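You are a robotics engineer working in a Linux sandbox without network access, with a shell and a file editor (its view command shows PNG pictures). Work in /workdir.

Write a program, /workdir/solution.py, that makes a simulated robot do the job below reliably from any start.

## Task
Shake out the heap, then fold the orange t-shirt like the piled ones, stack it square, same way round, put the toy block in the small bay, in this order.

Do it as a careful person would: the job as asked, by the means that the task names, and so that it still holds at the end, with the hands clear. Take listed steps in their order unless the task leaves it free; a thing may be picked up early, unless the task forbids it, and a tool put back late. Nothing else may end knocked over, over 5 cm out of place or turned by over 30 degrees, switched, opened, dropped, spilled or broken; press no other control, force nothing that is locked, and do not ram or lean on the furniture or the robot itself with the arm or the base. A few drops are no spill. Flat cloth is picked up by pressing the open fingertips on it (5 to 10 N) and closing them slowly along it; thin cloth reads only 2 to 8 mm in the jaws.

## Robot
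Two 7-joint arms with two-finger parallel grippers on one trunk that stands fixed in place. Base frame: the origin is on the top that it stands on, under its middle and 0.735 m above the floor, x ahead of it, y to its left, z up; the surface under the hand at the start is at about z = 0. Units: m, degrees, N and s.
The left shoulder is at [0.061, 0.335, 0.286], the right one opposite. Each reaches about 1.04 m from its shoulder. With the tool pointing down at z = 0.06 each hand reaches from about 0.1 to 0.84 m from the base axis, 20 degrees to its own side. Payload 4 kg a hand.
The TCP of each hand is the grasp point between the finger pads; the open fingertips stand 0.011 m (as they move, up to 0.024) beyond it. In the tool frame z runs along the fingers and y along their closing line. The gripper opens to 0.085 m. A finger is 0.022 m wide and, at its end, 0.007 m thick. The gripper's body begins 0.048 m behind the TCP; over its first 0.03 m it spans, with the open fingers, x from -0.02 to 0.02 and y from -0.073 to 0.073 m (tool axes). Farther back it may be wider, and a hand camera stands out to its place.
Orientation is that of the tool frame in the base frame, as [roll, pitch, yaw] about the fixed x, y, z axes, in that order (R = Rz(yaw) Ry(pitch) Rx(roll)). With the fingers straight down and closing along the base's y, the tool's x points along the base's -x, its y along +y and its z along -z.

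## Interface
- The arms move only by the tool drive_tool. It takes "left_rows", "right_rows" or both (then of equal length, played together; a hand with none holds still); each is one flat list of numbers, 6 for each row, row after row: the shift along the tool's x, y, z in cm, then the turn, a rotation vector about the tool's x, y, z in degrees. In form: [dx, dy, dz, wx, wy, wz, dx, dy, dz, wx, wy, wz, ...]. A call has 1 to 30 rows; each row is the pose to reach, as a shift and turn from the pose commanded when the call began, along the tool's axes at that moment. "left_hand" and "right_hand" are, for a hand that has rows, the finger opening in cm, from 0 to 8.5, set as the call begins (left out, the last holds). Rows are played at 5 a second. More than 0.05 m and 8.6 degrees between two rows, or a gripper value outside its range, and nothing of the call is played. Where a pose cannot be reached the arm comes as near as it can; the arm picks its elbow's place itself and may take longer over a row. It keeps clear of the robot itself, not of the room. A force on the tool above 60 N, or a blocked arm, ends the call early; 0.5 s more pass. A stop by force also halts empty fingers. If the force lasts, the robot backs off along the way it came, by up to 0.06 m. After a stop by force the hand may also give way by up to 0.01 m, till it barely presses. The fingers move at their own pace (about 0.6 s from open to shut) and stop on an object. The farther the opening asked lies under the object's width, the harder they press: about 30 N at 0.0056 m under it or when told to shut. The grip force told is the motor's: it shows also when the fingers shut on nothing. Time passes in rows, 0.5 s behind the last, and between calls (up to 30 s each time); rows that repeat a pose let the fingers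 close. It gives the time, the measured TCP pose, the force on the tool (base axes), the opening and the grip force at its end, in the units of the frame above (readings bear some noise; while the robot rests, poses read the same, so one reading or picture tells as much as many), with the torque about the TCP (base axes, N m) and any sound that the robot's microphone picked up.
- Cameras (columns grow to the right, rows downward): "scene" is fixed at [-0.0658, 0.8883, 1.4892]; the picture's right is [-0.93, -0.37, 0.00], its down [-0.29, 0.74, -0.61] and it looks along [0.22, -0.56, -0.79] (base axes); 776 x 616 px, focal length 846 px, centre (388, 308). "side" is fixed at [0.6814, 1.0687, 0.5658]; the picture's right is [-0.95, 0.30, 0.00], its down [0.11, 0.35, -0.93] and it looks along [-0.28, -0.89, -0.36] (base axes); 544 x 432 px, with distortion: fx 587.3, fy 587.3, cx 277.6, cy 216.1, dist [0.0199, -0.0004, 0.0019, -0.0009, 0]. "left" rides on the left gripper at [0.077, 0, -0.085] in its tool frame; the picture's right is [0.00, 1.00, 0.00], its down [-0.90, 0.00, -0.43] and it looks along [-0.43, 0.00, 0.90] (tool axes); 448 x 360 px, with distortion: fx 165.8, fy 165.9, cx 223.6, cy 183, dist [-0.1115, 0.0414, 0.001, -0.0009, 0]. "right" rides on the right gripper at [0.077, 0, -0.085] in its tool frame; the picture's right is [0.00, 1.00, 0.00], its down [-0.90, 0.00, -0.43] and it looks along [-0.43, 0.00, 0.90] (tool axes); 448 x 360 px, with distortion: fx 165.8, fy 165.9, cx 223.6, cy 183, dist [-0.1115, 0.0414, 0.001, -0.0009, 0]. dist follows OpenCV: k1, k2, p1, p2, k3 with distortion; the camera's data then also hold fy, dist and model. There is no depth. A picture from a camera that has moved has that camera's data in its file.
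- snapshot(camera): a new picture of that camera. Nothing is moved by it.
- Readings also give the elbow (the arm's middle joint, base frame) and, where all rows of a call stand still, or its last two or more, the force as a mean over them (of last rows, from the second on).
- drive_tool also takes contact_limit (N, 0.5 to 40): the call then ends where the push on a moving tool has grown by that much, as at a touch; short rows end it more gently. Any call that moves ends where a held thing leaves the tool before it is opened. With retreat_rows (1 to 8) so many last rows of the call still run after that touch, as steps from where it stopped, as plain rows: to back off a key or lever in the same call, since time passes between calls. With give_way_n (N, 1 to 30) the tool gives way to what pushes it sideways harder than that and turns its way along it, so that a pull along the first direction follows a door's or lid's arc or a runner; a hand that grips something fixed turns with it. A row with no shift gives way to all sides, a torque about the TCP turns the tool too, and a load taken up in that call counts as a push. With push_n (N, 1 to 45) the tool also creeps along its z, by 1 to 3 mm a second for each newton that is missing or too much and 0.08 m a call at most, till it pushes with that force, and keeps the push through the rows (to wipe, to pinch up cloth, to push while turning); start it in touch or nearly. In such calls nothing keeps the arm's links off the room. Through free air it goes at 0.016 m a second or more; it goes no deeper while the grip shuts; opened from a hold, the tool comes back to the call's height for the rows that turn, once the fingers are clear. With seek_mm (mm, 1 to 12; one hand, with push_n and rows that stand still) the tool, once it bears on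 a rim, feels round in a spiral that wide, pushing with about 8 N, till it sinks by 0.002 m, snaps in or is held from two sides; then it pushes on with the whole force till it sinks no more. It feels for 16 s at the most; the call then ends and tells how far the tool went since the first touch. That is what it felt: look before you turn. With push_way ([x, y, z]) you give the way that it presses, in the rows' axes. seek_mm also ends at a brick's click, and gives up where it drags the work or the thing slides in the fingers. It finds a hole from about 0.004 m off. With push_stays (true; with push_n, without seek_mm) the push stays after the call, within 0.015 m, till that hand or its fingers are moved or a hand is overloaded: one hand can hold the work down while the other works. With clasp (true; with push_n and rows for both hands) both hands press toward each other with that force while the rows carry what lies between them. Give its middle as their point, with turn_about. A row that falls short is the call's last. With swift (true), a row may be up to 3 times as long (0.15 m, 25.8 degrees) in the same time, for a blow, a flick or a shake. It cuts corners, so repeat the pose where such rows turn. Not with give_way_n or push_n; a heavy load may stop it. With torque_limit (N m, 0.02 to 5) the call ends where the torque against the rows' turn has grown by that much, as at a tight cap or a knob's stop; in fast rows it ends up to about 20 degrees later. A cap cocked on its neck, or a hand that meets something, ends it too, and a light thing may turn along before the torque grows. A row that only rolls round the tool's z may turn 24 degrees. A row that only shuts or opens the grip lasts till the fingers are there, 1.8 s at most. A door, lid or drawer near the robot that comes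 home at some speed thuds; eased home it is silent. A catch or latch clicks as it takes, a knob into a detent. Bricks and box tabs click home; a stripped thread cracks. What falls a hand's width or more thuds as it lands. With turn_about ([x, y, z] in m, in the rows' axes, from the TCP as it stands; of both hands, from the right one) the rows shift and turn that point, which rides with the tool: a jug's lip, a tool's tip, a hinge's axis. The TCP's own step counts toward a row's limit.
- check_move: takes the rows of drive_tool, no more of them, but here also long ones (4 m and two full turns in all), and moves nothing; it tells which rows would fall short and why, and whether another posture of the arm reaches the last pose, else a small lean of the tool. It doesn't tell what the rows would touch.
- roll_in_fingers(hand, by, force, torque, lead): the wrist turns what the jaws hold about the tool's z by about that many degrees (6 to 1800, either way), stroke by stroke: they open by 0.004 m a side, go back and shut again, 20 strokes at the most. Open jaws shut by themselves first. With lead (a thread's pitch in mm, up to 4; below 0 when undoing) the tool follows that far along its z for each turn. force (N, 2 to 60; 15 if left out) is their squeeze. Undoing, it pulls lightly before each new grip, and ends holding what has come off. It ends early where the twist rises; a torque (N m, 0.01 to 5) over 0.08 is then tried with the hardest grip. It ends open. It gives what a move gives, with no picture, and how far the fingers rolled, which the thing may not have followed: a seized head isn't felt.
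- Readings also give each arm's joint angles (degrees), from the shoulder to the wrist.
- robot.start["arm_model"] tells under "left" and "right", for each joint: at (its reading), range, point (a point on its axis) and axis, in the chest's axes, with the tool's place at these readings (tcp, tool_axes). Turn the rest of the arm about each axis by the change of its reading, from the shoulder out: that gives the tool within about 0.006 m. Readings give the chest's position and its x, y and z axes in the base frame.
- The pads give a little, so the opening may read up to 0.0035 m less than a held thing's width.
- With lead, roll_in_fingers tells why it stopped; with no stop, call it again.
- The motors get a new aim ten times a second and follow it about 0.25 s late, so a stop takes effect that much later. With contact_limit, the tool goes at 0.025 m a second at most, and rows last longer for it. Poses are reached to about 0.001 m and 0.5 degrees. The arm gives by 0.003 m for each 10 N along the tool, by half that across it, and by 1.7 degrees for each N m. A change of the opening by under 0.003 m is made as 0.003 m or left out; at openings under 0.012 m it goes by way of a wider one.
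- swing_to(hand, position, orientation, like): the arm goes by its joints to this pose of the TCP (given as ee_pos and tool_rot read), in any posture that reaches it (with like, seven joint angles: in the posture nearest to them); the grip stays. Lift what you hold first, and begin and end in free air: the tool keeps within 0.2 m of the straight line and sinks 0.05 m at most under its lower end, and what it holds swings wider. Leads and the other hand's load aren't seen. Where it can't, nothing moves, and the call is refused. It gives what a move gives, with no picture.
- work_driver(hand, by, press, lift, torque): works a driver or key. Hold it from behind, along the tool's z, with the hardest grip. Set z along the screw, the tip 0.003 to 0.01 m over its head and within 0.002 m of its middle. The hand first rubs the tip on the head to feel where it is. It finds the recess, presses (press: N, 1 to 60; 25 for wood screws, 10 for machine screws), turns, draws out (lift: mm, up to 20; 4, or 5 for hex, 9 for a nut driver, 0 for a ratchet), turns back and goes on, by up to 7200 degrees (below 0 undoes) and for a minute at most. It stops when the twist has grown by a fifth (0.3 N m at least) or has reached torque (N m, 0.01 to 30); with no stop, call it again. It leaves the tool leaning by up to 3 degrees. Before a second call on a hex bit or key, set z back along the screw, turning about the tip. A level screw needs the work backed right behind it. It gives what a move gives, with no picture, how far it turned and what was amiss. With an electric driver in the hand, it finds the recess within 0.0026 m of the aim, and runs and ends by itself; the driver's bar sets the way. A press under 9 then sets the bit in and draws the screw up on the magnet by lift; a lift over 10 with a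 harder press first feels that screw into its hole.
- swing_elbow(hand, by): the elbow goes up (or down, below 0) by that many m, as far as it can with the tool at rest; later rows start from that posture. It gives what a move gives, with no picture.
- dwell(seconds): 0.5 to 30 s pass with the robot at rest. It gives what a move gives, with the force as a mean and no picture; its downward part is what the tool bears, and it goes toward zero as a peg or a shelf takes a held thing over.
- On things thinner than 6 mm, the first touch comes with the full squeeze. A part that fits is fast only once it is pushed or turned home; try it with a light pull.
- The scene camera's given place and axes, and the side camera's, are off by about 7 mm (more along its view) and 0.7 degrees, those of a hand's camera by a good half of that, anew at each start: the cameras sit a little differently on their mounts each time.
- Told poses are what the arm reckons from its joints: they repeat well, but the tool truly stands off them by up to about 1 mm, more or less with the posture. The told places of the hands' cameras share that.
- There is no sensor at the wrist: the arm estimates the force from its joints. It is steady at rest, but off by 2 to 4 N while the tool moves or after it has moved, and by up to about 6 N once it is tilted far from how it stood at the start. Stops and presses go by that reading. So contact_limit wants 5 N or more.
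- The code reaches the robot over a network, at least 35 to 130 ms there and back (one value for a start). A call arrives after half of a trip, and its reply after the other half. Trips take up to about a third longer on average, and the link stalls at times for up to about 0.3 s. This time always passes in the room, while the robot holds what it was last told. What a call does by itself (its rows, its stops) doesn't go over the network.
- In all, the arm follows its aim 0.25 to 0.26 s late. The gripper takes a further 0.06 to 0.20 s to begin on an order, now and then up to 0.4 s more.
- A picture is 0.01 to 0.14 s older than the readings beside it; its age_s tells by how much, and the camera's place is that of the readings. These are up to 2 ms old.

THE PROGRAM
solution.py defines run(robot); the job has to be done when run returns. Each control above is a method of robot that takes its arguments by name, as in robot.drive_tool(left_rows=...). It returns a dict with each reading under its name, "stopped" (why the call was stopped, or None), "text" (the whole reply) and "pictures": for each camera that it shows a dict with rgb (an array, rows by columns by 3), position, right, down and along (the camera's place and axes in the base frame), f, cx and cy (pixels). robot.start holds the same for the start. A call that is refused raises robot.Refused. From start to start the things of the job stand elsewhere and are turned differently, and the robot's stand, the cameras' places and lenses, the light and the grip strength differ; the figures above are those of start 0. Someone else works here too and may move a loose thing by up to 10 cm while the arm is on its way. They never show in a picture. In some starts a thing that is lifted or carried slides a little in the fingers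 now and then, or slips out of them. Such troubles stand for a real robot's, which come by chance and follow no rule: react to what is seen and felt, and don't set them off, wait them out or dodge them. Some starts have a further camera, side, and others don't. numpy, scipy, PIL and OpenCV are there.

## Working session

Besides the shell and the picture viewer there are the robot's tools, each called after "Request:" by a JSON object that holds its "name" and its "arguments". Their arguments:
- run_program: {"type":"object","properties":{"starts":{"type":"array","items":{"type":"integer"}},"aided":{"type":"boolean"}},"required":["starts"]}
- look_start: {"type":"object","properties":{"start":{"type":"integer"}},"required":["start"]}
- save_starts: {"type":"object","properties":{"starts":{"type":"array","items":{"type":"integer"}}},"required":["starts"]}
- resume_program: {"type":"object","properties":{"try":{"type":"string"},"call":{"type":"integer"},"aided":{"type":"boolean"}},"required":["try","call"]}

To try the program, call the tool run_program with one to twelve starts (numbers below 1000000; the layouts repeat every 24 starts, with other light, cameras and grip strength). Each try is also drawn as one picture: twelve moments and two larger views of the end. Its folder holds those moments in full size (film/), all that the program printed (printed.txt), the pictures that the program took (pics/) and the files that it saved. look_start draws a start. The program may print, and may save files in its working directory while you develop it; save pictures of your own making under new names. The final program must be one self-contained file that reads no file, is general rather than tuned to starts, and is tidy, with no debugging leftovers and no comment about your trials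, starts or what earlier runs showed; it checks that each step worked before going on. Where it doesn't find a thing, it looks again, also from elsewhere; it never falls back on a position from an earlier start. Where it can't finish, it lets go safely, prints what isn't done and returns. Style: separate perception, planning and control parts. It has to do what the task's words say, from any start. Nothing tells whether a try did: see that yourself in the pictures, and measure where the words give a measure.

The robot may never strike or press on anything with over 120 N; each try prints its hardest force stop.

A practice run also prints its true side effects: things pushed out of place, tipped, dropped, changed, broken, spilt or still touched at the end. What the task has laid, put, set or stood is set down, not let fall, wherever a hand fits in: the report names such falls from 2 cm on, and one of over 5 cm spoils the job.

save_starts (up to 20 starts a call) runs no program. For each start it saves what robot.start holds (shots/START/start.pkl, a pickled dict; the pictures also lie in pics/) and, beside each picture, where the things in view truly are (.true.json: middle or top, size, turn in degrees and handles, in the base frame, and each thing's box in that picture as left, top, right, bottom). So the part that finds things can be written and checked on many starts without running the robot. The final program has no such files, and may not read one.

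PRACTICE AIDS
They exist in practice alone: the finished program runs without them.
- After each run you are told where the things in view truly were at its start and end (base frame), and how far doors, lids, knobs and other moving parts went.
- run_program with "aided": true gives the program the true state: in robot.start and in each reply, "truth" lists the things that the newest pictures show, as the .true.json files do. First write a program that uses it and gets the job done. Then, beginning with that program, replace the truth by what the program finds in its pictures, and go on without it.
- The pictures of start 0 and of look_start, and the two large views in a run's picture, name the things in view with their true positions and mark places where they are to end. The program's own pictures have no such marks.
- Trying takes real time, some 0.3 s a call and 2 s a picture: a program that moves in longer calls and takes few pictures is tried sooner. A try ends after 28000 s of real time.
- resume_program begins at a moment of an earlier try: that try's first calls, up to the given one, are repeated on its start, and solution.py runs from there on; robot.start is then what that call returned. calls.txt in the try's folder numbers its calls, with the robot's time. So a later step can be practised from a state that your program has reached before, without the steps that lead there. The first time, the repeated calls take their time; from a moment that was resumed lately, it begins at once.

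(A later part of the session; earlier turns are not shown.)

```bash
cd /workdir && cat src/c_plan.py
```

```text
# ---------------------------------------------------------------- planning

# A pose is (x, y, z, heading, lean x, lean y): the lowest point of the shut fingertips, the side
# that the hand's camera is on, and how far the fingers point off the vertical in x and y.
SHOULDER = {"left": np.array([0.061, 0.335, 0.286]), "right": np.array([0.061, -0.335, 0.286])}
UPPER_ARM, FOREARM, WRIST_TO_TIP, TCP_TO_TIP = 0.4208, 0.3143, 0.3335, 0.024
HAND_BALLS = np.array([(0, 0, -0.01, 0.022), (0, 0, -0.048, 0.028), (0, 0.043, -0.085, 0.022), (0, -0.043, -0.085, 0.022),
                       (0, 0, -0.105, 0.05), (0, 0, -0.165, 0.045), (0, 0, -0.225, 0.045), (0, 0, -0.28, 0.047),
                       (0.085, 0, -0.122, 0.028), (0.06, 0, -0.185, 0.04), (0, 0, -WRIST_TO_TIP, 0.058)])
RADII = np.r_[HAND_BALLS[:, 3], 0.045, 0.045, 0.045, 0.06, 0.047, 0.047, 0.047, 0.047]
BERTH = (RADII + 0.015 * (np.arange(len(RADII)) >= len(HAND_BALLS) - 1)).astype(np.float32)
SWAY = 0.035 * np.r_[np.zeros(len(HAND_BALLS)), 0.25, 0.5, 0.75, 1, 0.8, 0.6, 0.4, 0.2]
STAND_BALLS = np.array([(0, 0, 0.03, 0.06), (0, 0.04, 0.08, 0.05), (0, -0.04, 0.08, 0.05)]
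                       + [(0, 0, z, 0.035) for z in np.arange(0.15, 0.8, 0.07)]
                       + [(0.061, y, z, 0.065) for y in (0.335, -0.335) for z in (0.03, 0.11, 0.2, 0.29)])
SHELF_DEPTH, SHELF_UNDERSIDE, POLE_RADIUS = 0.185, 0.42, 0.06
BLOCK_GRIP, BLOCK_HOVER, BAY_FLOOR, BAY_INSET = 0.016, 0.13, 0.005, 0.041
LOOKOUTS = ((0.4, 0.05), (0.33, 0.3), (0.36, -0.18), (0.25, 0.12))
LEANS = np.array(list(itertools.product(range(-60, 61, 10), repeat=2)), float)
LEANS = LEANS[np.linalg.norm(LEANS, axis=1) <= 66]

Way = namedtuple("Way", "place z heading lean firm", defaults=((0, 0), (0, 0)))
Way.__doc__ = "A pose to pass, the lean it would like, and how firm that wish is across and along the closing line."
Beat = namedtuple("Beat", "ways grip pace hands", defaults=(None, 0.045, HANDS))
Beat.__doc__ = "Ways by hand, the finger opening set as it begins, the length of a row, and the hands at work."
SWIFT, FEEL, PRESS = 0.14, 0.008, -0.002
LEVEL, RIGID, MOST_STRAIN = (0, 40), (200, 200), 80
HANG_WIDTH = 0.45


def tool_axes(poses):
    flat = poses.reshape(-1, 6)
    yaw = np.radians(flat[:, 3])
    upright = np.zeros((len(flat), 3, 3))
    upright[:, 0, 0], upright[:, 1, 0] = np.cos(yaw), np.sin(yaw)
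    upright[:, 0, 1], upright[:, 1, 1], upright[:, 2, 2] = np.sin(yaw), -np.cos(yaw), -1
    lean = Rotation.from_rotvec(np.c_[flat[:, 5], -flat[:, 4], np.zeros(len(flat))], degrees=True)
    return (lean.as_matrix() @ upright).reshape(poses.shape[:-1] + (3, 3))


def fingertip(poses, axes):
    lift = 0.011 * abs(axes[..., 2, 0]) + 0.004 * abs(axes[..., 2, 1])
    return poses[..., :3] + lift[..., None] * (0, 0, 1)


def normalised(vectors):
    return vectors / np.maximum(np.linalg.norm(vectors, axis=-1, keepdims=True), 1e-9)


def elbow_up_joints(hand, tcp, axes, heading):
    """The arm's seven joint angles for a pose of its tool, with the elbow as high as it goes."""
    reach = tcp - (WRIST_TO_TIP - TCP_TO_TIP) * axes[:, 2] - SHOULDER[hand]
    span = min(np.linalg.norm(reach), UPPER_ARM + FOREARM - 1e-3)
    slope, inner, elbow = np.degrees(np.arccos([
        normalised(reach)[2], (UPPER_ARM ** 2 + span ** 2 - FOREARM ** 2) / (2 * UPPER_ARM * span),
        (span ** 2 - UPPER_ARM ** 2 - FOREARM ** 2) / (2 * UPPER_ARM * FOREARM)]))
    forearm = Rotation.from_euler("ZY", [heading_of(reach), slope - inner + elbow], degrees=True)
    roll, pitch, spin = (forearm.inv() * Rotation.from_matrix(axes)).as_euler("ZYZ", degrees=True)
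    if abs(roll) > 90:
        roll, pitch, spin = wrap(roll + 180), -pitch, spin + 180
    side, wound = SIDE[hand], heading_of(reach) - heading
    spin = wound + wrap(spin + 180 - wound)
    return np.array([-side * heading_of(reach), slope - inner, 0, elbow, side * roll, pitch, side * spin])


def gaps(balls, radii, others, other_radii):
    """The least distance between two sets of balls."""
    squares = ((balls ** 2).sum(-1)[..., :, None] + (others ** 2).sum(-1)[..., None, :]
               - 2 * balls @ np.swapaxes(others, -1, -2))
    return (np.sqrt(np.maximum(squares, 0)) - (radii[:, None] + other_radii)).min((-1, -2))


def penalty(shortfall):
    return (np.maximum(shortfall, 0) / 0.005) ** 2


class Room:
    """What the arms keep clear of: the back wall with its shelf, the side wall, the stand and loose things."""

    def __init__(self, wall, reached):
        self.wall, self.things = wall, {}
        self.side_wall = wall.local(SHOULDER["right"])[1] - 0.09
        self.widen(reached, 0.1)

    def widen(self, points, spare):
        """The side wall is at least this far beyond things that stand in the room."""
        self.side_wall = min(self.side_wall, self.wall.local(points)[..., 1].min() - spare)

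    def note(self, name, box, height):
        """Fill a thing of this height with balls."""
        counts = [max(1, round(size / 0.06)) for size in (box.length, box.width)]
        self.things[name] = [(*box.at((i + 0.5) / counts[0] * box.length - box.length / 2,
                                      (k + 0.5) / counts[1] * box.width - box.width / 2), height - 0.028, 0.035)
                             for i in range(counts[0]) for k in range(counts[1])]

    def forget(self, *names):
        self.things = {name: balls for name, balls in self.things.items() if name not in names}

    def posture(self, hand, poses):
        """The balls that fill the arm in these poses, elbow up, and how hard each pose is to take."""
        axes = tool_axes(poses)
        grip = fingertip(poses, axes)[..., None, :] + HAND_BALLS[:, :3] @ np.swapaxes(axes, -1, -2)
        shoulder, wrist = SHOULDER[hand], grip[..., -1, :]
        span = np.linalg.norm(wrist - shoulder, axis=-1)
        toward = normalised(wrist - shoulder)
        held = np.clip(span, 0.243, UPPER_ARM + FOREARM - 1e-3)[..., None]
        along = (UPPER_ARM ** 2 - FOREARM ** 2 + held ** 2) / (2 * held)
        across = normalised(np.cross((0, 0, 1), toward))
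        elbow = shoulder + along * toward + np.sqrt(UPPER_ARM ** 2 - along ** 2) * np.cross(toward, across)
        links = [wrist + (elbow - wrist) * t for t in (0.25, 0.5, 0.75, 1)]
        links += [elbow + (shoulder - elbow) * t for t in (0.2, 0.4, 0.6, 0.8)]
        balls = np.concatenate([grip, np.stack(links, -2)], -2).astype(np.float32)

        forearm = normalised(wrist - elbow)
        bend = np.degrees(np.arccos(np.clip((forearm * axes[..., 2]).sum(-1), -1, 1)))
        hinge = np.cross(forearm, axes[..., 2])
        forward = (hinge * across).sum(-1)
        hinge = hinge * np.sign(forward)[..., None] + 0.1 * across
        roll = np.degrees(np.arctan2(abs((hinge * axes[..., 0]).sum(-1)), -(hinge * axes[..., 1]).sum(-1)))
        bearing = np.degrees(np.arctan2(toward[..., 1], toward[..., 0]))
        wound = abs(poses[..., 3] - bearing)
        overhead = ((elbow - shoulder) * np.cross(across, (0, 0, 1))).sum(-1)
        strain = (penalty(span - 0.712) + penalty(0.275 - span) + penalty((bend - 108) / 500)
                  + penalty((roll - 160) / 2000) + penalty((wound - 170) / 2000)
                  + penalty((0.05 - overhead) / 15) + penalty((15 - bend) / 1000) + penalty((0.05 - forward) / 12))

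        ahead, left = np.moveaxis(self.wall.local(balls), -1, 0)
        sway = abs(across[..., :2] @ self.wall.axes[0]) * np.maximum(1, (wound - 155) / 12)
        ahead, height = ahead + sway[..., None] * SWAY, balls[..., 2]
        shelf = np.hypot(np.maximum(-SHELF_DEPTH - ahead, 0), np.maximum(SHELF_UNDERSIDE - height, 0))
        strain += 2 * penalty((0.015 + RADII - shelf).max(-1)) + penalty((ahead + RADII + 0.035).max(-1))
        strain += 2 * penalty((self.side_wall + RADII - left).max(-1))
        strain += penalty((0.015 + RADII - height)[..., 2:].max(-1))
        strain += penalty((POLE_RADIUS + RADII - np.linalg.norm(balls[..., :2], axis=-1))[..., len(HAND_BALLS):].max(-1))
        fixed = np.vstack([STAND_BALLS, *self.things.values()]).astype(np.float32)
        count = len(HAND_BALLS)
        return balls, strain + penalty(0.012 - gaps(balls[..., :count, :], RADII[:count], fixed[:, :3], fixed[:, 3]))


def cheapest_chain(costs, leans):
    """One lean for each way, so that their costs and the changes between them add up to the least."""
    total, back = costs[0], []
    for before, after, cost in zip(leans, leans[1:], costs[1:]):
        change = (before ** 2).sum(1)[:, None] + (after ** 2).sum(1) - 2 * before @ after.T
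        steps = total[:, None] + change / 22 ** 2 + np.maximum(change - 28 ** 2, 0) / 10
        back.append(steps.argmin(0))
        total = steps.min(0) + cost
    chain = [total.argmin()]
    for choice in reversed(back):
        chain.append(choice[chain[-1]])
    return np.array(chain[::-1]), total.min()


def choose_leans(room, ways, start=None):
    """Poses for both hands' lists of ways, with their cost and the worst strain on the way."""
    poses, balls, strain, wish = {}, {}, {}, {}
    for hand in HANDS:
        wanted = np.array([(*way.place, way.z, way.heading, *way.lean) for way in ways[hand]])
        poses[hand] = np.repeat(wanted[:, None], len(LEANS), 1)
        poses[hand][..., 4:] += LEANS @ np.array([Frame((0, 0), way.heading).axes for way in ways[hand]])
        balls[hand], strain[hand] = room.posture(hand, poses[hand])
        wish[hand] = (LEANS ** 2).sum(1) / 35 ** 2 + np.array([way.firm for way in ways[hand]]) @ (LEANS.T / 10) ** 2
        if start:
            wish[hand][0] += ((poses[hand][0, :, 4:] - start[hand][4:]) ** 2).sum(1) / 22 ** 2
    every, results = np.arange(len(ways["left"])), []
    for first, second in (HANDS, HANDS[::-1]):
        chain = {first: cheapest_chain(strain[first] + wish[first], poses[first][..., 4:])[0]}
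        own = {}
        for hand, other in ((second, first), (first, second), (second, first)):
            near = penalty(0.02 - gaps(balls[hand], BERTH, balls[other][every, chain[other]][:, None], BERTH))
            chain[hand], total = cheapest_chain(strain[hand] + wish[hand] + near, poses[hand][..., 4:])
            meeting = near[every, chain[hand]]
            own[hand] = total - meeting.sum()
        worst = (meeting + sum(strain[hand][every, chain[hand]] for hand in HANDS)).max()
        results.append((sum(own.values()) + meeting.sum(), worst,
                        {hand: poses[hand][every, chain[hand]] for hand in HANDS}))
        if meeting.sum() == 0:
            break
    return min(results, key=lambda result: result[0])


def subdivided(beats, start):
    """The beats, cut so short that the arms are clear between them if they are clear at each."""
    last = {hand: Way(pose[:2], pose[2], pose[3], pose[4:]) for hand, pose in start.items()}
    for beat in beats:
        ways, hands = {**last, **beat.ways}, tuple(beat.ways)
        ends = {hand: [np.r_[way.place, way.z, way.heading, way.lean] for way in (last[hand], ways[hand])]
                for hand in HANDS}
        length = max(max(np.linalg.norm((b - a)[:3]) / 0.09, abs(b - a)[3] / 40) for a, b in ends.values())
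        count = 1 if beat.pace == SWIFT else max(1, math.ceil(length))
        for k in range(1, count):
            between = {hand: a + (b - a) * k / count for hand, (a, b) in ends.items()}
            yield Beat({hand: Way(p[:2], p[2], p[3], p[4:], min(last[hand].firm, ways[hand].firm))
                        for hand, p in between.items()}, beat.grip if k == 1 else None, beat.pace, hands)
        yield Beat(ways, beat.grip if count == 1 else None, beat.pace, hands)
        last = ways


def plan_motions(room, choices, start, equals):
    """Of several lists of beats, those that are clear, the best first, with a pose in the place of each way.

    The choices come in groups of so many equals, and each group is a makeshift for the one before it.
    """
    results = []
    for rank, beats in enumerate(choices):
        beats = list(subdivided(beats, start))
        cost, worst, poses = choose_leans(room, {hand: [beat.ways[hand] for beat in beats] for hand in HANDS}, start)
        motion = [beat._replace(ways={hand: poses[hand][k] for hand in HANDS}) for k, beat in enumerate(beats)]
        results.append((cost + 2 * (rank % equals) + 25 * (rank // equals) ** 2, worst, motion))
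    results.sort(key=lambda result: result[0])
    return [motion for _, worst, motion in results if worst < min(results[0][1] + 15, MOST_STRAIN)]


def both(make, grip=None, pace=0.045):
    """A beat whose ways differ only by the side, +1 for the left hand and -1 for the right."""
    return Beat({hand: make(SIDE[hand]) for hand in HANDS}, grip, pace)


def pinch(ways, opening, hover=0.07):
    """Come down on the cloth with open fingers and shut them."""
    def above(rise):
        return {hand: way._replace(z=way.z + rise, firm=LEVEL if rise < 0.02 else (0, 0)) for hand, way in ways.items()}
    return [Beat(above(hover), opening), Beat(above(0.025)), Beat(above(0.007)), Beat(above(0)), Beat(above(0), 0)]


def overview(middle, heading):
    """Both cameras over a place, each on its own side."""
    return [[both(lambda s: Way(frame.at(0, s * 0.115), height, frame.heading + 90 * s, -8 * s * frame.axes[1]), 0.02)]
            for height in (0.33, 0.28) for frame in (Frame(middle, heading), Frame(middle, 0.4 * heading))]


def camera_over(hand, place, heading, height):
    """One camera straight above a place, with its hand to one side or the other."""
    return [[Beat({hand: Way(place - 0.077 * unit(turn), height, turn, firm=(3, 0))}, 0.02)]
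            for turn in (heading + 90 * SIDE[hand], heading - 90 * SIDE[hand])]


def either_way_round(left, right):
    """Headings for both hands, and the same grips with one hand or the other turned half round."""
    return [dict(zip(HANDS, pair)) for pair in ((left, right), (left - 180, right), (left, right + 180))]


def shake_out(corners, laid):
    """Take the heap by its sleeves, stretch and shake it, and draw it out on the table, chest down."""
    across = heading_of(corners["left"] - corners["right"]) + 2
    outward = unit(across - 47)

    def beats(flips):
        ways = {hand: Way(Frame(corners[hand], across).at(ahead, left), PRESS, across + turn + flips[hand], lean * unit(across + turn))
                for hand, (ahead, left, turn, lean, _) in TUNE["heap"].items()}
        beside = {hand: way._replace(place=way.place + 0.03 * SIDE[hand] * outward) for hand, way in ways.items()}
        return ([Beat({hand: way._replace(z=z) for hand, way in beside.items()}) for z in (0.14, 0.065)]
                + pinch(ways, 0.038, hover=0.045) + [Beat({hand: way._replace(z=0.05) for hand, way in ways.items()})]
                + hang_and_lay(laid, {hand: TUNE["heap"][hand][4] + flips[hand] for hand in HANDS}))
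    return [beats(flips) for flips in either_way_round(0, 0)[:2]]


def shake_again(sleeves, laid, tray):
    """Take a shirt that lies badly by its cuffs, or farther in where the tray is near, and shake and lay it anew."""
< truncated lines 261-281 >
...(-0.03, 0.43), (-0.1, 0.35), (-0.03, 0.43), (-0.08, 0.36), (0.0, 0.35),
             (0.06, 0.335), (0.11, 0.32), (0.14, 0.305), (0.14, 0.305)]
    return ([held(0.0, 0.18, 15, half=0.17), held(-0.07, 0.38, 15)]
            + [held(ahead, z, 20, pace=SWIFT) for ahead, z in shake]
            + [held(-0.12, 0.036, 5), held(-0.16, 0.011, 0), held(-0.16, 0.012, 0, grip=0.04), held(-0.16, 0.013, 0),
               held(-0.16, 0.010, 0, half=taut + 0.04), held(-0.16, 0.07, 0, half=taut + 0.04)])


def arc(start, end, z_start, z_end, rise, count=6):
    """Places and heights on a half ellipse."""
    turns = np.linspace(0, math.pi, count + 1)[1:]
    return [(start + (end - start) * (1 - math.cos(turn)) / 2,
             z_start + (z_end - z_start) * turn / math.pi + rise * math.sin(turn)) for turn in turns]


def turn_over(grips, ends, headings, press, land, rise, stroke, tilt=0, end_lean=15, opening=0.035, end_headings=None):
    """Pinch an edge at the grips, swing it over to the ends, and stroke it flat while letting go."""
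    onward = normalised(sum(ends[hand] - grips[hand] for hand in grips))
    press = press if isinstance(press, dict) else dict.fromkeys(grips, press)
    beats = pinch({hand: Way(grips[hand], press[hand], headings[hand], tilt * onward) for hand in grips}, opening)
    paths = {hand: arc(grips[hand], ends[hand], press[hand] + 0.006, land, rise[hand]) for hand in grips}
    turns = {hand: np.linspace(headings[hand], (end_headings or headings)[hand], 6) for hand in grips}
    for k, lean in enumerate(np.linspace(tilt + 5, -end_lean, 6)):
        beats.append(Beat({hand: Way(*paths[hand][k], turns[hand][k], lean * onward) for hand in grips}))
    for k, (length, lift) in enumerate(stroke):
        beats.append(Beat({hand: Way(ends[hand] + length * onward, land + lift, turns[hand][-1], -end_lean * onward,
                                     (0, 0.5 if lift < 0.02 else 0)) for hand in grips}, 0.02 if k == 0 else None, 0.03))
    return beats


FOLD_WIDTH, HALF_DONE_WIDTH, DRAWN, SHOULDER_LINE = 0.175, 0.2415, 0.045, 0.384
SHIRT_RIM = ((0.02, 0), (0.02, 0.08), (0.02, 0.16), (-0.07, 0.18), (-0.14, 0.16), (-0.21, 0.2), (-0.3, 0.25),
             (-0.355, 0.255), (-0.42, 0.16), (-0.465, 0.115), (-0.475, 0.06), (-0.46, 0))
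HANDS_RIM = ((-0.22, 0.27), (-0.26, 0.28), (-0.3, 0.3), (-0.265, -0.26))
STROKE = ((0, 0), (0.002, 0), (0.026, 0.004), (0.036, 0.05))
TUNE = dict(heap={"left": (-0.012, -0.002, 0, -15, 125), "right": (0.007, -0.022, -114, 20, -90)},
            flap={"left": (0.005, 0.009), "right": (0.006, 0.013)}, creases={1: (0.082, 0.090), -1: (0.088, 0.094)}, side_slack=0.016,
            side_stroke=((0, 0), (0.002, 0), (0.015, 0.014), (0.02, 0.05)), travel=0.357,
            carry_land=0.010, carry_lean=15, carry_stroke=((0, 0), (0.002, 0), (0.02, 0.012), (0.03, 0.05)))


def crosswise(heading, ease):
    """Headings with which the fingers close along a heading, with the hand that turns farthest eased by so much."""
    eased = "left" if heading > 0 else "right"
    return {hand: heading + SIDE[hand] * (90 - ease * (hand == eased)) for hand in HANDS}


def open_collar(shirt, seams):
    """Turn back the shoulders, which lie folded over onto the shirt's back, and draw the shirt smooth."""
    press, insets = ({hand: TUNE["flap"][hand][k] for hand in HANDS} for k in (0, 1))
    grips = {hand: seams[hand] - insets[hand] * shirt.axes[0] for hand in HANDS}
    ends = {hand: shirt.at(insets[hand] - SHOULDER_LINE - DRAWN, SHOULDER_GRIP * SIDE[hand]) for hand in HANDS}
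    rise = {hand: 0.3 * np.linalg.norm(ends[hand] - grips[hand]) for hand in HANDS}
    return [turn_over(grips, ends, headings, press, 0.005, rise, STROKE, 0, 10, 0.028)
            for headings in either_way_round(shirt.heading + 90, shirt.heading - 90)]


def close_collar(sleeves):
    """Fold the shoulders over onto the back, so that they hang on that side when the cuffs are lifted."""
    places = {hand: (sleeves.end(-1, SHOULDER_GRIP * SIDE[hand]), SHOULDER_GRIP * SIDE[hand]) for hand in HANDS}
    grips = {hand: sleeves.frame.at(ahead + 0.009, left) for hand, (ahead, left) in places.items()}
    ends = {hand: sleeves.frame.at(0.08, left) for hand, (_, left) in places.items()}
    return [turn_over(grips, ends, headings, PRESS, 0.01, dict.fromkeys(HANDS, 0.06), STROKE)
            for headings in either_way_round(sleeves.frame.heading + 90, sleeves.frame.heading - 90)]


def in_turns(beats, first, second, aside):
    """The same turning over, but the second hand waits with its cloth lifted till the first is done and aside."""
    together, rest = beats[:7], beats[7:]
    return (together + [beat._replace(ways={first: beat.ways[first]}) for beat in rest] + [Beat({first: aside})]
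            + [beat._replace(ways={second: beat.ways[second]}) for beat in rest])


def fold_side(shirt, sign, waist, hem, cuff):
    """Fold one side with its sleeve over the back. Either hand may take the hem; where the arms would meet
    they take turns, and a cuff that lies too near something is taken farther in."""
    start, end = (shirt.at(ahead, waist + sign * (kept - BODY_WIDTH / 2)) for ahead, kept in zip((0, -0.33), TUNE["creases"][sign]))
    crease = Frame(start, heading_of(start - end))

    def beats(inset, taking_turns, hands, turn):
        def by_hand(pair):
            return dict(zip(hands, pair))
        corners = crease.local([shirt.at(*hem), shirt.at(cuff[0], cuff[1] - sign * inset)])
        grips = [crease.at(ahead, left - sign * 0.004) for ahead, left in corners]
        ends = [crease.at(ahead, sign * min(TUNE["side_slack"] - sign * left, sign * left)) for ahead, left in corners]
        plan = turn_over(by_hand(grips), by_hand(ends), by_hand((shirt.heading, shirt.heading + turn)),
                         PRESS, 0.009, by_hand(0.62 * abs(corners[:, 1])), TUNE["side_stroke"], end_lean=20)
        aside = Way(shirt.at(-0.25, 0.35 * SIDE[hands[0]]), 0.2, shirt.heading)
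        return in_turns(plan, *hands, aside) if taking_turns else plan
    return [beats(*manner, hands, turn) for manner in ((0, False), (0, True), (0.045, False))
            for hands in (HANDS, HANDS[::-1]) for turn in (0, -25, 25)]


def tuck_in(room, shirt, sign, corner):
    """Fold back, with either hand, a single corner that still sticks out."""
    ahead, overhang = corner[0], sign * corner[1] - FOLD_WIDTH / 2
    grip, end = (shirt.at(ahead, sign * (FOLD_WIDTH / 2 + reach)) for reach in (overhang - 0.004, 0.01 - overhang))
    return [beats for hand in HANDS for beats in with_other_aside(room, hand, [turn_over(
        {hand: grip}, {hand: end}, {hand: shirt.heading}, PRESS, 0.012, {hand: 0.62 * overhang}, TUNE["side_stroke"])])]


def fold_in_half(strip, hem):
    """Bring the hem of the strip over onto its shoulders."""
    crease = np.mean([ahead for ahead, _ in hem.values()]) - 0.011 - TUNE["travel"] / 2
    grips = {hand: strip.at(ahead - 0.011, left) for hand, (ahead, left) in hem.items()}
    ends = {hand: strip.at(2 * crease - ahead + 0.011, left) for hand, (ahead, left) in hem.items()}
    return [turn_over(grips, ends, crosswise(strip.heading, first), PRESS, 0.016, dict.fromkeys(HANDS, 0.14), STROKE,
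                      end_lean=10, opening=0.04, end_headings=crosswise(strip.heading, last))
            for first, last in ((0, 0), (0, 20), (20, 20), (20, 40))]


def stack(packet, corners, pile, base):
    """Take the folded shirt by the corners of its fold, carry it hanging and draw it out on the pile.

    Taken by its front end it is turned over on the way; taken by its back end it stays as it is.
    """
    fold = np.mean([ahead for ahead, _ in corners.values()])
    hang, land, onward = packet.length - 0.005, PILE_TOP + TUNE["carry_land"], -np.sign(fold)
    start = {hand: (packet.at(ahead + 0.008 * onward, left), onward * packet.axes[0], 0) for hand, (ahead, left) in corners.items()}
    goal = {hand: (pile.at(onward * (ahead - fold) - 0.084, left), pile.axes[0], wrap(pile.heading - packet.heading))
            for hand, (ahead, left) in corners.items()}

    def beats(headings):
        def held(places, ahead, z, lean, grip=None, pace=0.04, firm=(0, 0)):
            return Beat({hand: Way(place + ahead * along, z, headings[hand] + turn, lean * along, firm)
                         for hand, (place, along, turn) in places.items()}, grip, pace)
        plan = pinch(held(start, 0, base + 0.003, 12).ways, 0.04)
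        plan += [held(start, 0.01, base + 0.04, 8), held(start, 0.25 * hang, base + 0.55 * hang, 5),
                 held(start, 0.5 * hang, base + hang, 0), held(start, 0.5 * hang, PILE_TOP + hang + 0.04, 0),
                 held(goal, hang + 0.02, PILE_TOP + hang + 0.04, -10), held(goal, hang + 0.03, PILE_TOP + hang - 0.01, -10)]
        plan += [held(goal, ahead * hang, land + up * hang, TUNE["carry_lean"] * (1 - up), pace=0.03, firm=(0, 0.5 * (up < 0.2)))
                 for ahead, up in ((0.9, 0.8), (0.6, 0.62), (0.35, 0.38), (0.14, 0.16), (0.04, 0.04))]
        return plan + [held(goal, 0.012 - length, land + lift, TUNE["carry_lean"], 0.025 if k == 0 else None, 0.03,
                            (0, 1 if lift < 0.02 else 0)) for k, (length, lift) in enumerate(TUNE["carry_stroke"])]
    return [beats(crosswise(packet.heading, ease)) for ease in (0, 20, 40)]


def bearing(hand, place):
    return heading_of(place - SHOULDER[hand][:2])


def short_of(place, heading, lean, distance):
    """The place and height that lie this far back along a leaning hand."""
    return place - distance * math.sin(math.radians(lean)) * unit(heading), distance * math.cos(math.radians(lean))


def block_hold(room, hand, places):
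    """The cost, lean and headings of the easiest hold on the block that suits its start and its goal."""
    holds = []
    for lean in (0, -12, 12, -24, 24, -36, 36):
        cost, headings = (lean / 20) ** 2, []
        for place, approach in zip(places, (BLOCK_HOVER, 0)):
            turns = wrap(place.heading - bearing(hand, place.origin) + np.arange(0, 360, 90))
            poses = np.array([[(*point, BLOCK_GRIP + z, heading, *lean * unit(heading)) for point, z in (
                (place.origin, 0), (place.origin, 0.06), short_of(place.origin, heading, lean, approach))]
                for heading in turns + bearing(hand, place.origin)])
            costs = room.posture(hand, poses)[1].sum(1) + (turns / 120) ** 2
            cost += costs.min()
            headings.append(poses[costs.argmin(), 0, 3])
        holds.append((cost, lean, headings))
    return min(holds)


def move_block(hand, block, route, floor, lean, headings):
    """Stand over the block, pick it up, carry it low along a route and set it down on a floor at its end."""
    def held(place, z, heading, grip=None, pace=0.04, firm=RIGID):
        return Beat({hand: Way(place, BLOCK_GRIP + z, heading, lean * unit(heading), firm)}, grip, pace)
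    first, last = headings
    return ([held(*short_of(block.origin, first, lean, BLOCK_HOVER), first, 0.075),
             held(*short_of(block.origin, first, lean, 0.05), first),
             held(block.origin, 0, first, pace=FEEL), held(block.origin, 0, first, 0), held(block.origin, 0.025, first),
             held(block.origin, 0.04, first, firm=(0, 0))]
            + [held(place, 0.04, last, firm=(0, 0)) for place in route]
            + [held(route[-1], 0.035, last), held(route[-1], floor - 0.002, last, pace=FEEL),
               held(route[-1], floor, last, 0.054), held(route[-1], floor + 0.001, last), held(route[-1], 0.07, last)])


def with_other_aside(room, hand, choices):
    """The same motions of one hand, after the other has gone to one of the places where it can wait."""
    other = HANDS[hand == "left"]
    across = max(room.wall.local(SHOULDER[other])[1] + 0.2 * SIDE[other], room.side_wall + 0.08)
    return [[Beat({other: Way(room.wall.at(ahead, across), 0.26, room.wall.heading)})] + beats
            for ahead in (-0.42, -0.3) for beats in choices]


def key_cost(room, choices):
    """The cost of the easiest of these motions, judged by a few of its beats."""
    costs = []
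    for beats in choices:
        keys = [beat for k, beat in enumerate(beats[:0:-1]) if beat.grip is not None or k % 2 == 0][::-1]
        costs.append(choose_leans(room, {hand: [beat.ways[hand] for beat in keys] for hand in HANDS})[0])
    return min(costs)


def choose_work_place(room, clearance):
    """Where to lay the shirt: on bare table, and where the two arms get through every fold with ease."""
    rim = np.array([(ahead, s * left) for s in (1, -1) for ahead, left in SHIRT_RIM] + list(HANDS_RIM))
    inside = np.array([(ahead, left) for ahead in np.arange(-0.42, 0, 0.04) for left in np.arange(-0.24, 0.25, 0.04)
                       if abs(left) < np.interp(-ahead, *(np.array(SHIRT_RIM[2:-1]) * (-1, 1)).T)])

    def crowding(laid):
        outer, inner = (clearance[TABLE_GRID.index(laid.origin + points @ laid.axes)] for points in (rim, inside))
        return (np.maximum(0.04 - outer, 0) ** 2).sum() / 0.006 ** 2 + 100 * ((outer == 0).sum() + (inner < 0.008).sum())

    def effort(laid):
        shirt = Frame(laid.at(-DRAWN), laid.heading)
        strip, packet = (Box(shirt.at(middle), shirt.heading, length, FOLD_WIDTH) for middle, length in ((-0.2, 0.4), (-0.3, 0.2)))
        seams = {hand: laid.at(-0.195, 0.02 + SHOULDER_GRIP * SIDE[hand]) for hand in HANDS}
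        steps = [[hang_and_lay(laid, turns) for turns in either_way_round(*(TUNE["heap"][hand][4] for hand in HANDS))[:2]],
                 open_collar(laid, seams),
                 fold_in_half(strip, {hand: (0.2, 0.064 * SIDE[hand]) for hand in HANDS}),
                 [beats[:8] for beats in stack(packet, {hand: (0.1, 0.06 * SIDE[hand]) for hand in HANDS}, packet, 0)]]
        steps += [fold_side(shirt, sign, sign * BODY_WIDTH / 2, (-0.022, sign * BODY_WIDTH / 2), (-0.315, sign * 0.245))[:6:3]
                  for sign in (1, -1)]
        return crowding(laid) + sum(key_cost(room, choices) for choices in steps)

    def shirt_at(place):
        return Frame(Frame(place[:2], place[2]).at(0.21), place[2])
    places = np.array(list(itertools.product(np.arange(0.28, 0.57, 0.02), np.arange(-0.2, 0.45, 0.02), range(-30, 61, 6))))
    crowded = np.array([crowding(shirt_at(place)) for place in places])
    tried = []
    for k in np.argsort(crowded + np.abs(places - (0.44, 0, 20)) @ (10, 3, 0.02)):
        if len(tried) == 45:
            break
        if all(np.linalg.norm((places[k] - place) / (0.05, 0.06, 14)) > 1 for _, place in tried):
            tried.append((effort(shirt_at(places[k])), places[k]))
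    cost, place = min(tried, key=lambda item: item[0])
    for step in np.vstack([np.diag((0.02, 0.025, 6)), -np.diag((0.02, 0.025, 6))] * 2):
        cost, place = min((cost, place), (effort(shirt_at(place + step)), place + step), key=lambda item: item[0])
    return shirt_at(place)
```

```bash
cd /workdir && cat src/d_ctl.py src/e_job.py
```

```text
# ----------------------------------------------------------------- control

def distance(places, axes, place, axis):
    """How far poses lie from one pose, with ten degrees counting as 12 mm."""
    turns = Rotation.from_matrix(axis.T @ axes).magnitude()
    return np.hypot(np.linalg.norm(places - place, axis=1), 0.07 * turns)


class Arms:
    """Plays planned motions on the robot and keeps its latest readings."""

    ROWS_A_CALL, SPARE_CALLS = 10, 8
    FIRM_HOLD, THICKEST_CLOTH, DRIFT = 0.00175, 0.014, 0.05

    def __init__(self, robot):
        self.robot, self.reading = robot, robot.start
        self.pose, self.aim, self.holding = {}, {}, ()
        for hand in HANDS:
            heading = bearing(hand, self.measured(hand)[0][:2]) - SIDE[hand] * self.joints(hand)[6]
            self.pose[hand] = np.array([0, 0, 0, heading, 0, 0])
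        self.adopt_measured()
        self.offsets = {hand: mount_offset(View(robot.start["pictures"][hand], self.opening(hand)), *self.measured(hand))
                        for hand in HANDS}

    def measured(self, hand):
        return (np.array(self.reading[hand + "_ee_pos"], float),
                Rotation.from_euler("xyz", self.reading[hand + "_tool_rot"], degrees=True).as_matrix())

    def joints(self, hand):
        return self.reading[hand + "_joint angles"]

    def opening(self, hand):
        return self.reading[hand + "_grip_width"]

    def view(self, camera, reply=None):
        picture = (reply or self.robot.snapshot(camera=camera))["pictures"][camera]
        return View(picture, self.opening(camera), self.offsets[camera]) if camera in HANDS else View(picture)

    def adopt_measured(self, hands=HANDS):
        """Go on from where the hands really are."""
        for hand in hands:
            tcp, axes = self.aim[hand] = self.measured(hand)
            lean = normalised(axes[:2, 2]) * math.degrees(math.acos(min(1, -axes[2, 2])))
            pose = np.r_[tcp + TCP_TO_TIP * axes[:, 2], self.pose[hand][3], lean]
            turn = tool_axes(pose).T @ axes
            pose[3] -= heading_of(turn[:2, 0])
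            pose[2] -= fingertip(pose, axes)[2] - pose[2]
            self.pose[hand] = pose

    def raise_elbows(self, untangle=False):
        """The plans count on the elbows being up; on their own they drift sideways, and a wrist may flip over."""
        for hand in HANDS:
            tcp, axes = self.aim[hand]
            usual = np.clip(elbow_up_joints(hand, tcp, axes, self.pose[hand][3]), -172, 172)
            drift = Frame(SHOULDER[hand], -SIDE[hand] * usual[0]).local(self.reading[hand + "_elbow"])[1]
            tangled = abs(usual - self.joints(hand)).max() > 70
            if (untangle and tangled) or (abs(drift) > self.DRIFT and not tangled and self.pose[hand][2] > 0.035):
                with contextlib.suppress(self.robot.Refused):
                    self.reading = self.robot.swing_to(hand=hand, position=tcp.tolist(), like=usual.tolist(),
                                                       orientation=Rotation.from_matrix(axes).as_euler("xyz", degrees=True).tolist())
            elif abs(drift) > 2 * self.DRIFT and self.pose[hand][2] > 0.035:
                with contextlib.suppress(self.robot.Refused):
                    self.reading = self.robot.swing_elbow(hand=hand, by=0.2)
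                    self.aim[hand] = self.measured(hand)

    def encode(self, rows):
        """Pairs of poses as the robot's rows, and as each tool's places and axes."""
        arguments, aims = {}, {}
        for hand in HANDS:
            poses = np.array([row[hand] for row in rows])
            axes = tool_axes(poses)
            tcp = fingertip(poses, axes) - TCP_TO_TIP * axes[:, :, 2]
            origin, frame = self.aim[hand]
            turns = Rotation.from_matrix(frame.T @ axes).as_rotvec(degrees=True)
            arguments[hand + "_rows"] = np.c_[100 * (tcp - origin) @ frame, turns].round(4).ravel().tolist()
            aims[hand] = tcp, axes
        return arguments, aims

    def can_follow(self, motion):
        """Whether the robot, by its own reckoning, gets through a motion from where it stands."""
        keys = np.unique(np.linspace(0, len(motion) - 1, 30).round().astype(int))
        with contextlib.suppress(self.robot.Refused):
            return "short by" not in self.robot.check_move(**self.encode([motion[k].ways for k in keys])[0])["text"]
        return False

    def drive(self, rows, **options):
        """Pass these pairs of poses in one call. Returns how many lie behind: an arm may balk on the way."""
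        arguments, aims = self.encode(rows)
        self.reading = self.robot.drive_tool(**arguments, **options)
        misses = np.max([distance(*aims[hand], *self.measured(hand)) for hand in HANDS], axis=0)
        stopped, astray = self.reading["stopped"], misses[-1] > 0.016
        balked = not stopped and (astray or "short by" in self.reading["text"])
        last = misses.argmin() if balked else len(rows) - 1
        for hand in HANDS:
            self.pose[hand], self.aim[hand] = rows[last][hand], (aims[hand][0][last], aims[hand][1][last])
        if stopped or balked:
            self.adopt_measured()
        if (stopped and (astray or "contact_limit" not in options)) or misses[last] > 0.045:
            raise Setback(stopped or "a hand fell short of its path")
        return last + 1

    def rows(self, motion):
        """The beats, cut into rows that are short enough for the robot."""
        rows, last = [], self.pose
        for beat in motion:
            turn = 24 if beat.pace == SWIFT else 8
            changes = {hand: beat.ways[hand] - last[hand] for hand in HANDS}
            count = max(max(np.linalg.norm(change[:3]) / beat.pace, np.linalg.norm(change[3:]) * 1.15 / turn)
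                        for change in changes.values())
            count = max(1, math.ceil(count - 1e-6))
            rows += [beat._replace(ways={hand: last[hand] + changes[hand] * (k + 1) / count for hand in HANDS})
                     for k in range(count)]
            last = beat.ways
        return rows

    def follow(self, motion, flying, elbows_up, **options):
        """Go through beats of one manner in several calls, watching the elbows and what the hands hold."""
        most = 14 if "swift" in options else self.ROWS_A_CALL
        for _ in range(len(self.rows(motion)) // most + self.SPARE_CALLS):
            if elbows_up and not flying:
                self.raise_elbows()
            rows = self.rows(motion)
            count = math.ceil(len(rows) / math.ceil(len(rows) / most))
            motion = rows[self.drive([row.ways for row in rows[:count]], **options):]
            flying = "swift" in options
            if self.empty(self.holding):
                raise Setback("what was held has slipped out of the fingers")
            if self.reading["stopped"] or not motion:
                return
        raise Setback("an arm cannot follow its path")

    def set_grip(self, hands, opening, sink=0.0):
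        row = {hand: self.pose[hand] - (0, 0, sink * (hand in hands), 0, 0, 0) for hand in HANDS}
        self.drive([row], **{hand + "_hand": 100 * opening for hand in hands})

    def empty(self, hands):
        return [hand for hand in hands if self.opening(hand) < 0.0005]

    def loose(self, hands):
        return [hand for hand in hands if self.opening(hand) < self.FIRM_HOLD or self.reading[hand + "_gripper_force"] < 1.5]

    def shut(self, hands, opening):
        """Shut the fingers; those that get too little for a firm hold try again a little lower."""
        self.set_grip(hands, 0)
        for _ in range(3):
            missed = self.loose(hands)
            if missed and opening < 0.06:
                self.set_grip(missed, opening, sink=-0.008)
                self.set_grip(missed, opening, sink=0.0095)
                self.set_grip(missed, 0)
        if self.loose(hands):
            raise Setback("the fingers got no firm hold")
        if opening < 0.06 and max(map(self.opening, hands)) > self.THICKEST_CLOTH:
            raise Setback("the fingers have caught something other than cloth")
        self.holding = hands

    def play(self, motion, elbows_up=True):
        """Go through the beats in runs of the same grip and manner, watching what the hands hold."""
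        def manner(beat):
            return {"swift": True} if beat.pace == SWIFT else {"contact_limit": 8} if beat.pace == FEEL else {}
        runs, opening, flying, floor = [], 0, False, {}
        for beat in motion:
            if runs and beat.grip is None and runs[-1][0].grip != 0 and manner(beat) == manner(runs[-1][0]):
                runs[-1].append(beat)
            else:
                runs.append([beat])
        for run in runs:
            options, hands = manner(run[0]), run[0].hands
            if run[0].grip == 0:
                self.shut(hands, opening)
                continue
            if run[0].grip:
                opening, self.holding = run[0].grip, [hand for hand in self.holding if hand not in hands]
                options.update({hand + "_hand": 100 * opening for hand in hands})
            for beat, (hand, height) in itertools.product(run, floor.items()):
                beat.ways[hand][2] = max(beat.ways[hand][2], height)
            self.follow(run, flying, elbows_up, **options)
            flying = "swift" in options
            floor = {hand: self.pose[hand][2] for hand in hands if self.reading["stopped"]}

    def let_go(self):
        """Set down whatever is still held, open the fingers and lift the hands clear."""
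        def shift(heights, **beat):
            poses = {hand: np.r_[pose[:2], heights.get(hand, pose[2]), pose[3:]] for hand, pose in self.pose.items()}
            with contextlib.suppress(Setback, self.robot.Refused):
                self.play([Beat(poses, **beat)])
        held, self.holding = [hand for hand in self.holding if not self.empty([hand])], ()
        if held:
            shift({hand: min(self.pose[hand][2], 0.1) for hand in held})
            shift({hand: min(self.pose[hand][2], BLOCK_GRIP) for hand in held}, pace=FEEL)
        shift({}, grip=max(0.03, *(min(self.opening(hand) + 0.015, 0.08) for hand in HANDS)))
        shift({hand: max(self.pose[hand][2], 0.12) for hand in HANDS})

# --------------------------------------------------------------------- job

class Job:
    """The steps in their order. Each has a check by eye and is repeated while the check fails."""

    def __init__(self, robot):
        self.arms, self.troubles = Arms(robot), (Setback, robot.Refused)
        self.cameras = list(robot.start["pictures"])
        self.first_views = [self.arms.view(camera, robot.start) for camera in self.cameras]
        self.room = self.views = self.laid = self.place = self.sleeves = self.shirt = self.folded = None
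        self.pile = self.tray = self.block = None
        self.on_pile = self.in_bay = False

    def steps(self):
        return [("finding the things", self.is_surveyed, self.survey, 3),
                ("shaking out the shirt", self.is_spread, self.spread, 12),
                ("folding its sides", self.is_narrow, self.fold_side, 5),
                ("folding it in half", self.is_halved, self.fold_in_half, 3),
                ("stacking it", self.is_stacked, self.stack, 3),
                ("putting the block in the small bay", self.is_tidy, self.put_block_away, 9)]

    def persist(self, check, act, tries):
        """Returns why the step is not done, or None."""
        reason = None
        for tries_left in range(tries, -1, -1):
            try:
                if check():
                    return None
                if tries_left:
                    reason = "it does not look right"
                    act()
            except self.troubles as trouble:
                reason, self.views = str(trouble), None
                self.arms.let_go()
        return reason

    def plan(self, choices, equals):
        motions = plan_motions(self.room, choices, self.arms.pose, equals)
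        if not motions:
            raise Setback("the arms have no clear way")
        self.views = None
        return motions

    def move(self, choices):
        self.arms.play(self.plan(choices, len(choices))[0])

    def fold(self, choices, equals=1):
        """Play the first choice that the arms get through in one flow, without stops to raise the elbows."""
        motions = self.plan(choices, equals)
        smooth = next(filter(self.arms.can_follow, motions), None)
        self.arms.play(smooth or motions[0], elbows_up=smooth is None)

    def look(self, frame):
        """Both hands' views from above a place; they stay good until something is moved."""
        if self.views is None:
            self.move(overview(frame.origin, frame.heading))
            self.arms.raise_elbows(untangle=True)
            self.views = {hand: self.arms.view(hand) for hand in HANDS}
        return self.views

    def look_closely(self, hand, frame, height, alone=False):
        choices = camera_over(hand, frame.origin, frame.heading, height)
        self.move(with_other_aside(self.room, hand, choices) if alone else choices)
        self.arms.raise_elbows(untangle=True)
        return self.arms.view(hand)

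    def search(self, name, find, views=()):
        """Find a thing in these views, or else in new ones from other places over the table."""
        thing = find(views)
        for place in LOOKOUTS:
            if thing is None:
                with contextlib.suppress(Setback):
                    self.move(overview(np.array(place), self.room.wall.heading))
                thing = find([self.arms.view(camera) for camera in self.cameras])
        return found(thing, name)

    def search_block(self, views=()):
        return self.search("block", lambda views: find_block(views, self.room.wall, self.tray), views)

    def over_shirt(self, views, heading):
        """The place from which to look down on the shirt, no nearer to the wall than the shelf allows."""
        ahead, left = self.room.wall.local(self.search("shirt", lambda views: spot(views, ORANGE, TABLE_GREY), views))
        return Frame(self.room.wall.at(min(ahead, -0.3), left), heading)

    def see_shirt(self, height):
        place = self.over_shirt(self.look(self.place).values(), self.place.heading)
        if np.linalg.norm(place.origin - self.place.origin) > 0.1:
            self.place, self.views = place, None
        return cloth_outline(self.look(self.place).values(), self.place.origin, height)

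    def see_pile(self, views=()):
        place = None if self.pile is None else self.pile.origin
        for _ in range(3):
            if place is None:
                place = self.search("pile", lambda views: spot(views, TEAL, TRAY_WOOD), views)
            self.room.widen(place, 0.16)
            view = self.look_closely("right", Frame(place, self.room.wall.heading), 0.3)
            pile, place, views = find_pile(view), None, [view]
            if pile:
                self.pile, self.tray = pile, find_tray(view, pile)
                self.room.widen(self.tray.corners(), 0.045)
                return view
        raise Setback("the pile is not in sight")

    def is_surveyed(self):
        return self.laid is not None

    def survey(self):
        self.arms.raise_elbows(untangle=True)
        views, right_hand = self.first_views, self.arms.pose["right"][:2]
        self.room = Room(find_back_wall(views) or Frame((0.75, 0), 0), right_hand)
        self.place = self.over_shirt(views, self.room.wall.heading)
        views = views + list(self.look(self.place).values())
        cloth = found(find_cloth(self.views.values(), TABLE_GRID, 0.005), "heap")
        self.room = Room(self.search("back wall", find_back_wall, views), right_hand)
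        self.block = self.search_block(views)
        views.append(self.see_pile(views))
        self.room.note("block", self.block, BLOCK_SIZE)
        self.room.note("tray", self.tray, TRAY_RIM)
        self.room.note("pile", self.pile, PILE_TOP)
        solids = [self.tray, self.block, Box((0, 0), 0, 0.14, 0.18)] + [Box(SHOULDER[hand], 0, 0.1, 0.1) for hand in HANDS]
        self.laid = choose_work_place(self.room, free_room([view for view in views if view.on_hand], cloth, solids))

    def is_spread(self):
        outline, self.shirt = self.see_shirt(0.004), None
        self.sleeves = Sleeves(outline, self.laid.heading)
        with contextlib.suppress(Setback):
            self.shirt = Spread(outline, self.laid.heading)
        if not (self.shirt and self.sleeves.apart and self.shirt.is_even(self.sleeves, 0.37)):
            return False
        self.place = Frame(self.shirt.frame.at(-0.21), self.shirt.frame.heading)
        return True

    def spread(self):
        """Do the next thing that the shirt needs to come to lie flat, by how it lies now."""
        if self.sleeves.apart and self.sleeves.shoulders_out:
            self.fold(close_collar(self.sleeves), 3)
            self.sleeves, self.shirt = Sleeves(self.see_shirt(0.004), self.laid.heading), None
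        seams = self.shirt and self.shirt.is_even(self.sleeves, 0.24) and find_seams(self.views, self.shirt.top)
        near, self.place = self.place.origin, Frame(self.laid.at(-0.19), self.laid.heading)
        if not self.sleeves.apart:
            self.move(shake_out(find_sleeves(self.views, near, self.room.wall.heading), self.laid))
        elif seams:
            self.fold(open_collar(self.shirt.frame, seams), 3)
        else:
            self.move(shake_again(self.sleeves, self.laid, self.tray))

    def loose_sides(self):
        """The sides on which a hem corner or a cuff still sticks out, each with those corners."""
        sides = [(sign, [corner for corner in (self.shirt.hem_corner(sign), self.shirt.cuff(sign))
                         if sign * corner[1] > FOLD_WIDTH / 2 + 0.032]) for sign in (1, -1)]
        return [(sign, corners) for sign, corners in sides if corners]

    def is_narrow(self):
        self.shirt = Shape(self.see_shirt(0.006), self.shirt.frame)
        return not self.loose_sides()

    def fold_side(self):
        sides = self.loose_sides()
        sign, corners = max(sides, key=lambda side: len(side[1]))
        if len(corners) == 1:
            self.fold(tuck_in(self.room, self.shirt.frame, sign, *corners), 4)
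            return
        waist = max(sign * self.shirt.side(sign, -0.1), BODY_WIDTH / 2 - 0.02)
        if len(sides) == 1:
            remaining = np.mean([self.shirt.side(1, ahead) - self.shirt.side(-1, ahead) for ahead in (-0.1, -0.17)])
            waist -= np.clip(remaining - HALF_DONE_WIDTH, -0.008, 0.012)
        self.fold(fold_side(self.shirt.frame, sign, sign * waist, *corners), 6)

    def see_folded(self, outline, heading):
        self.folded = Shape(outline, fitted_box(outline, heading))
        return self.folded.frame

    def end_corners(self, sign, inset):
        """Where to pinch the front (+1) or back (-1) end of the folded shirt, near its two sides."""
        ahead = sign * (self.folded.frame.length / 2 - 0.035)
        sides = {hand: self.folded.side(SIDE[hand], ahead) - SIDE[hand] * inset for hand in HANDS}
        return {hand: (self.folded.end(sign, left), left) for hand, left in sides.items()}

    def is_halved(self):
        return self.see_folded(self.see_shirt(0.012), self.place.heading).length < 0.26

    def fold_in_half(self):
        strip = self.folded.frame
        self.place = Frame(strip.at(-0.02), strip.heading)
        self.fold(fold_in_half(strip, self.end_corners(1, 0.02)), 2)

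    def is_stacked(self):
        if not self.on_pile:
            return False
        view = self.look_closely("right", self.pile, 0.3, alone=True)
        self.tray = find_tray(view, self.pile)
        packet = self.see_folded(cloth_outline([view], self.pile.origin, PILE_TOP + 0.012), self.pile.heading)
        return np.linalg.norm(packet.origin - self.pile.origin) < 0.022 and abs(wrap(packet.heading - self.pile.heading)) < 10

    def stack(self):
        if not (self.folded.frame.length < 0.26 if self.on_pile else self.is_halved()):
            raise Setback("the folded shirt has come undone")
        if not self.on_pile:
            self.see_pile()
        self.room.forget("pile")
        corners = self.end_corners(-1 if self.on_pile else 1, 0.024)
        self.fold(stack(self.folded.frame, corners, self.pile, PILE_TOP * self.on_pile))
        self.on_pile = True
        self.room.note("pile", self.pile, PILE_TOP + 0.025)

    def bay(self):
        return Frame(self.tray.at(self.tray.length / 2 - BAY_INSET), self.tray.heading)

    def is_tidy(self):
        if self.in_bay:
            self.in_bay = block_is_in(self.look_closely("right", self.bay(), 0.2, alone=True), self.bay())
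        return self.in_bay

    def block_stays(self, view, leeway):
        """Whether the block is where it was thought to be; either way it is then known anew."""
        before, self.block = self.block, self.search_block([view])
        return np.linalg.norm(self.block.origin - before.origin) < leeway

    def put_block_away(self):
        self.room.forget("block", "tray")
        bay = self.bay()
        cost, hand = min((block_hold(self.room, hand, [self.block, bay])[0], hand) for hand in HANDS)
        side = np.sign(bay.local(self.block.origin)[1])
        target, route, floor = bay, [bay.at(0, 0.19 * side), bay.origin], BAY_FLOOR
        if cost > 12 and np.linalg.norm(self.block.origin - self.place.origin) > 0.1:
            target, route, floor = self.place, [self.place.origin], 0.0
            hand = min(HANDS, key=lambda hand: block_hold(self.room, hand, [self.block, target])[0])
        above = Frame(self.block.origin, bearing(hand, self.block.origin))
        if not self.block_stays(self.look_closely(hand, above, 0.14, alone=True), 0.04):
            return
        for _ in range(2):
            beats = move_block(hand, self.block, route, floor, *block_hold(self.room, hand, [self.block, target])[1:])
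            self.move(with_other_aside(self.room, hand, [beats[:1]]))
            if self.block_stays(self.arms.view(hand), 0.012):
                self.in_bay = target is bay
                self.move(with_other_aside(self.room, hand, [beats]))
                self.block = target
                return


def found(thing, name):
    if thing is None:
        raise Setback(f"the {name} is not in sight")
    return thing


def run(robot):
    job = Job(robot)
    steps = job.steps()
    for number, (name, check, act, tries) in enumerate(steps):
        reason = job.persist(check, act, tries)
        if reason:
            print(f"Stopped at {name}: {reason}. Not done:", "; ".join(step[0] for step in steps[number:]))
            return
    print("The shirt is folded and stacked, and the block is in the small bay.")
```

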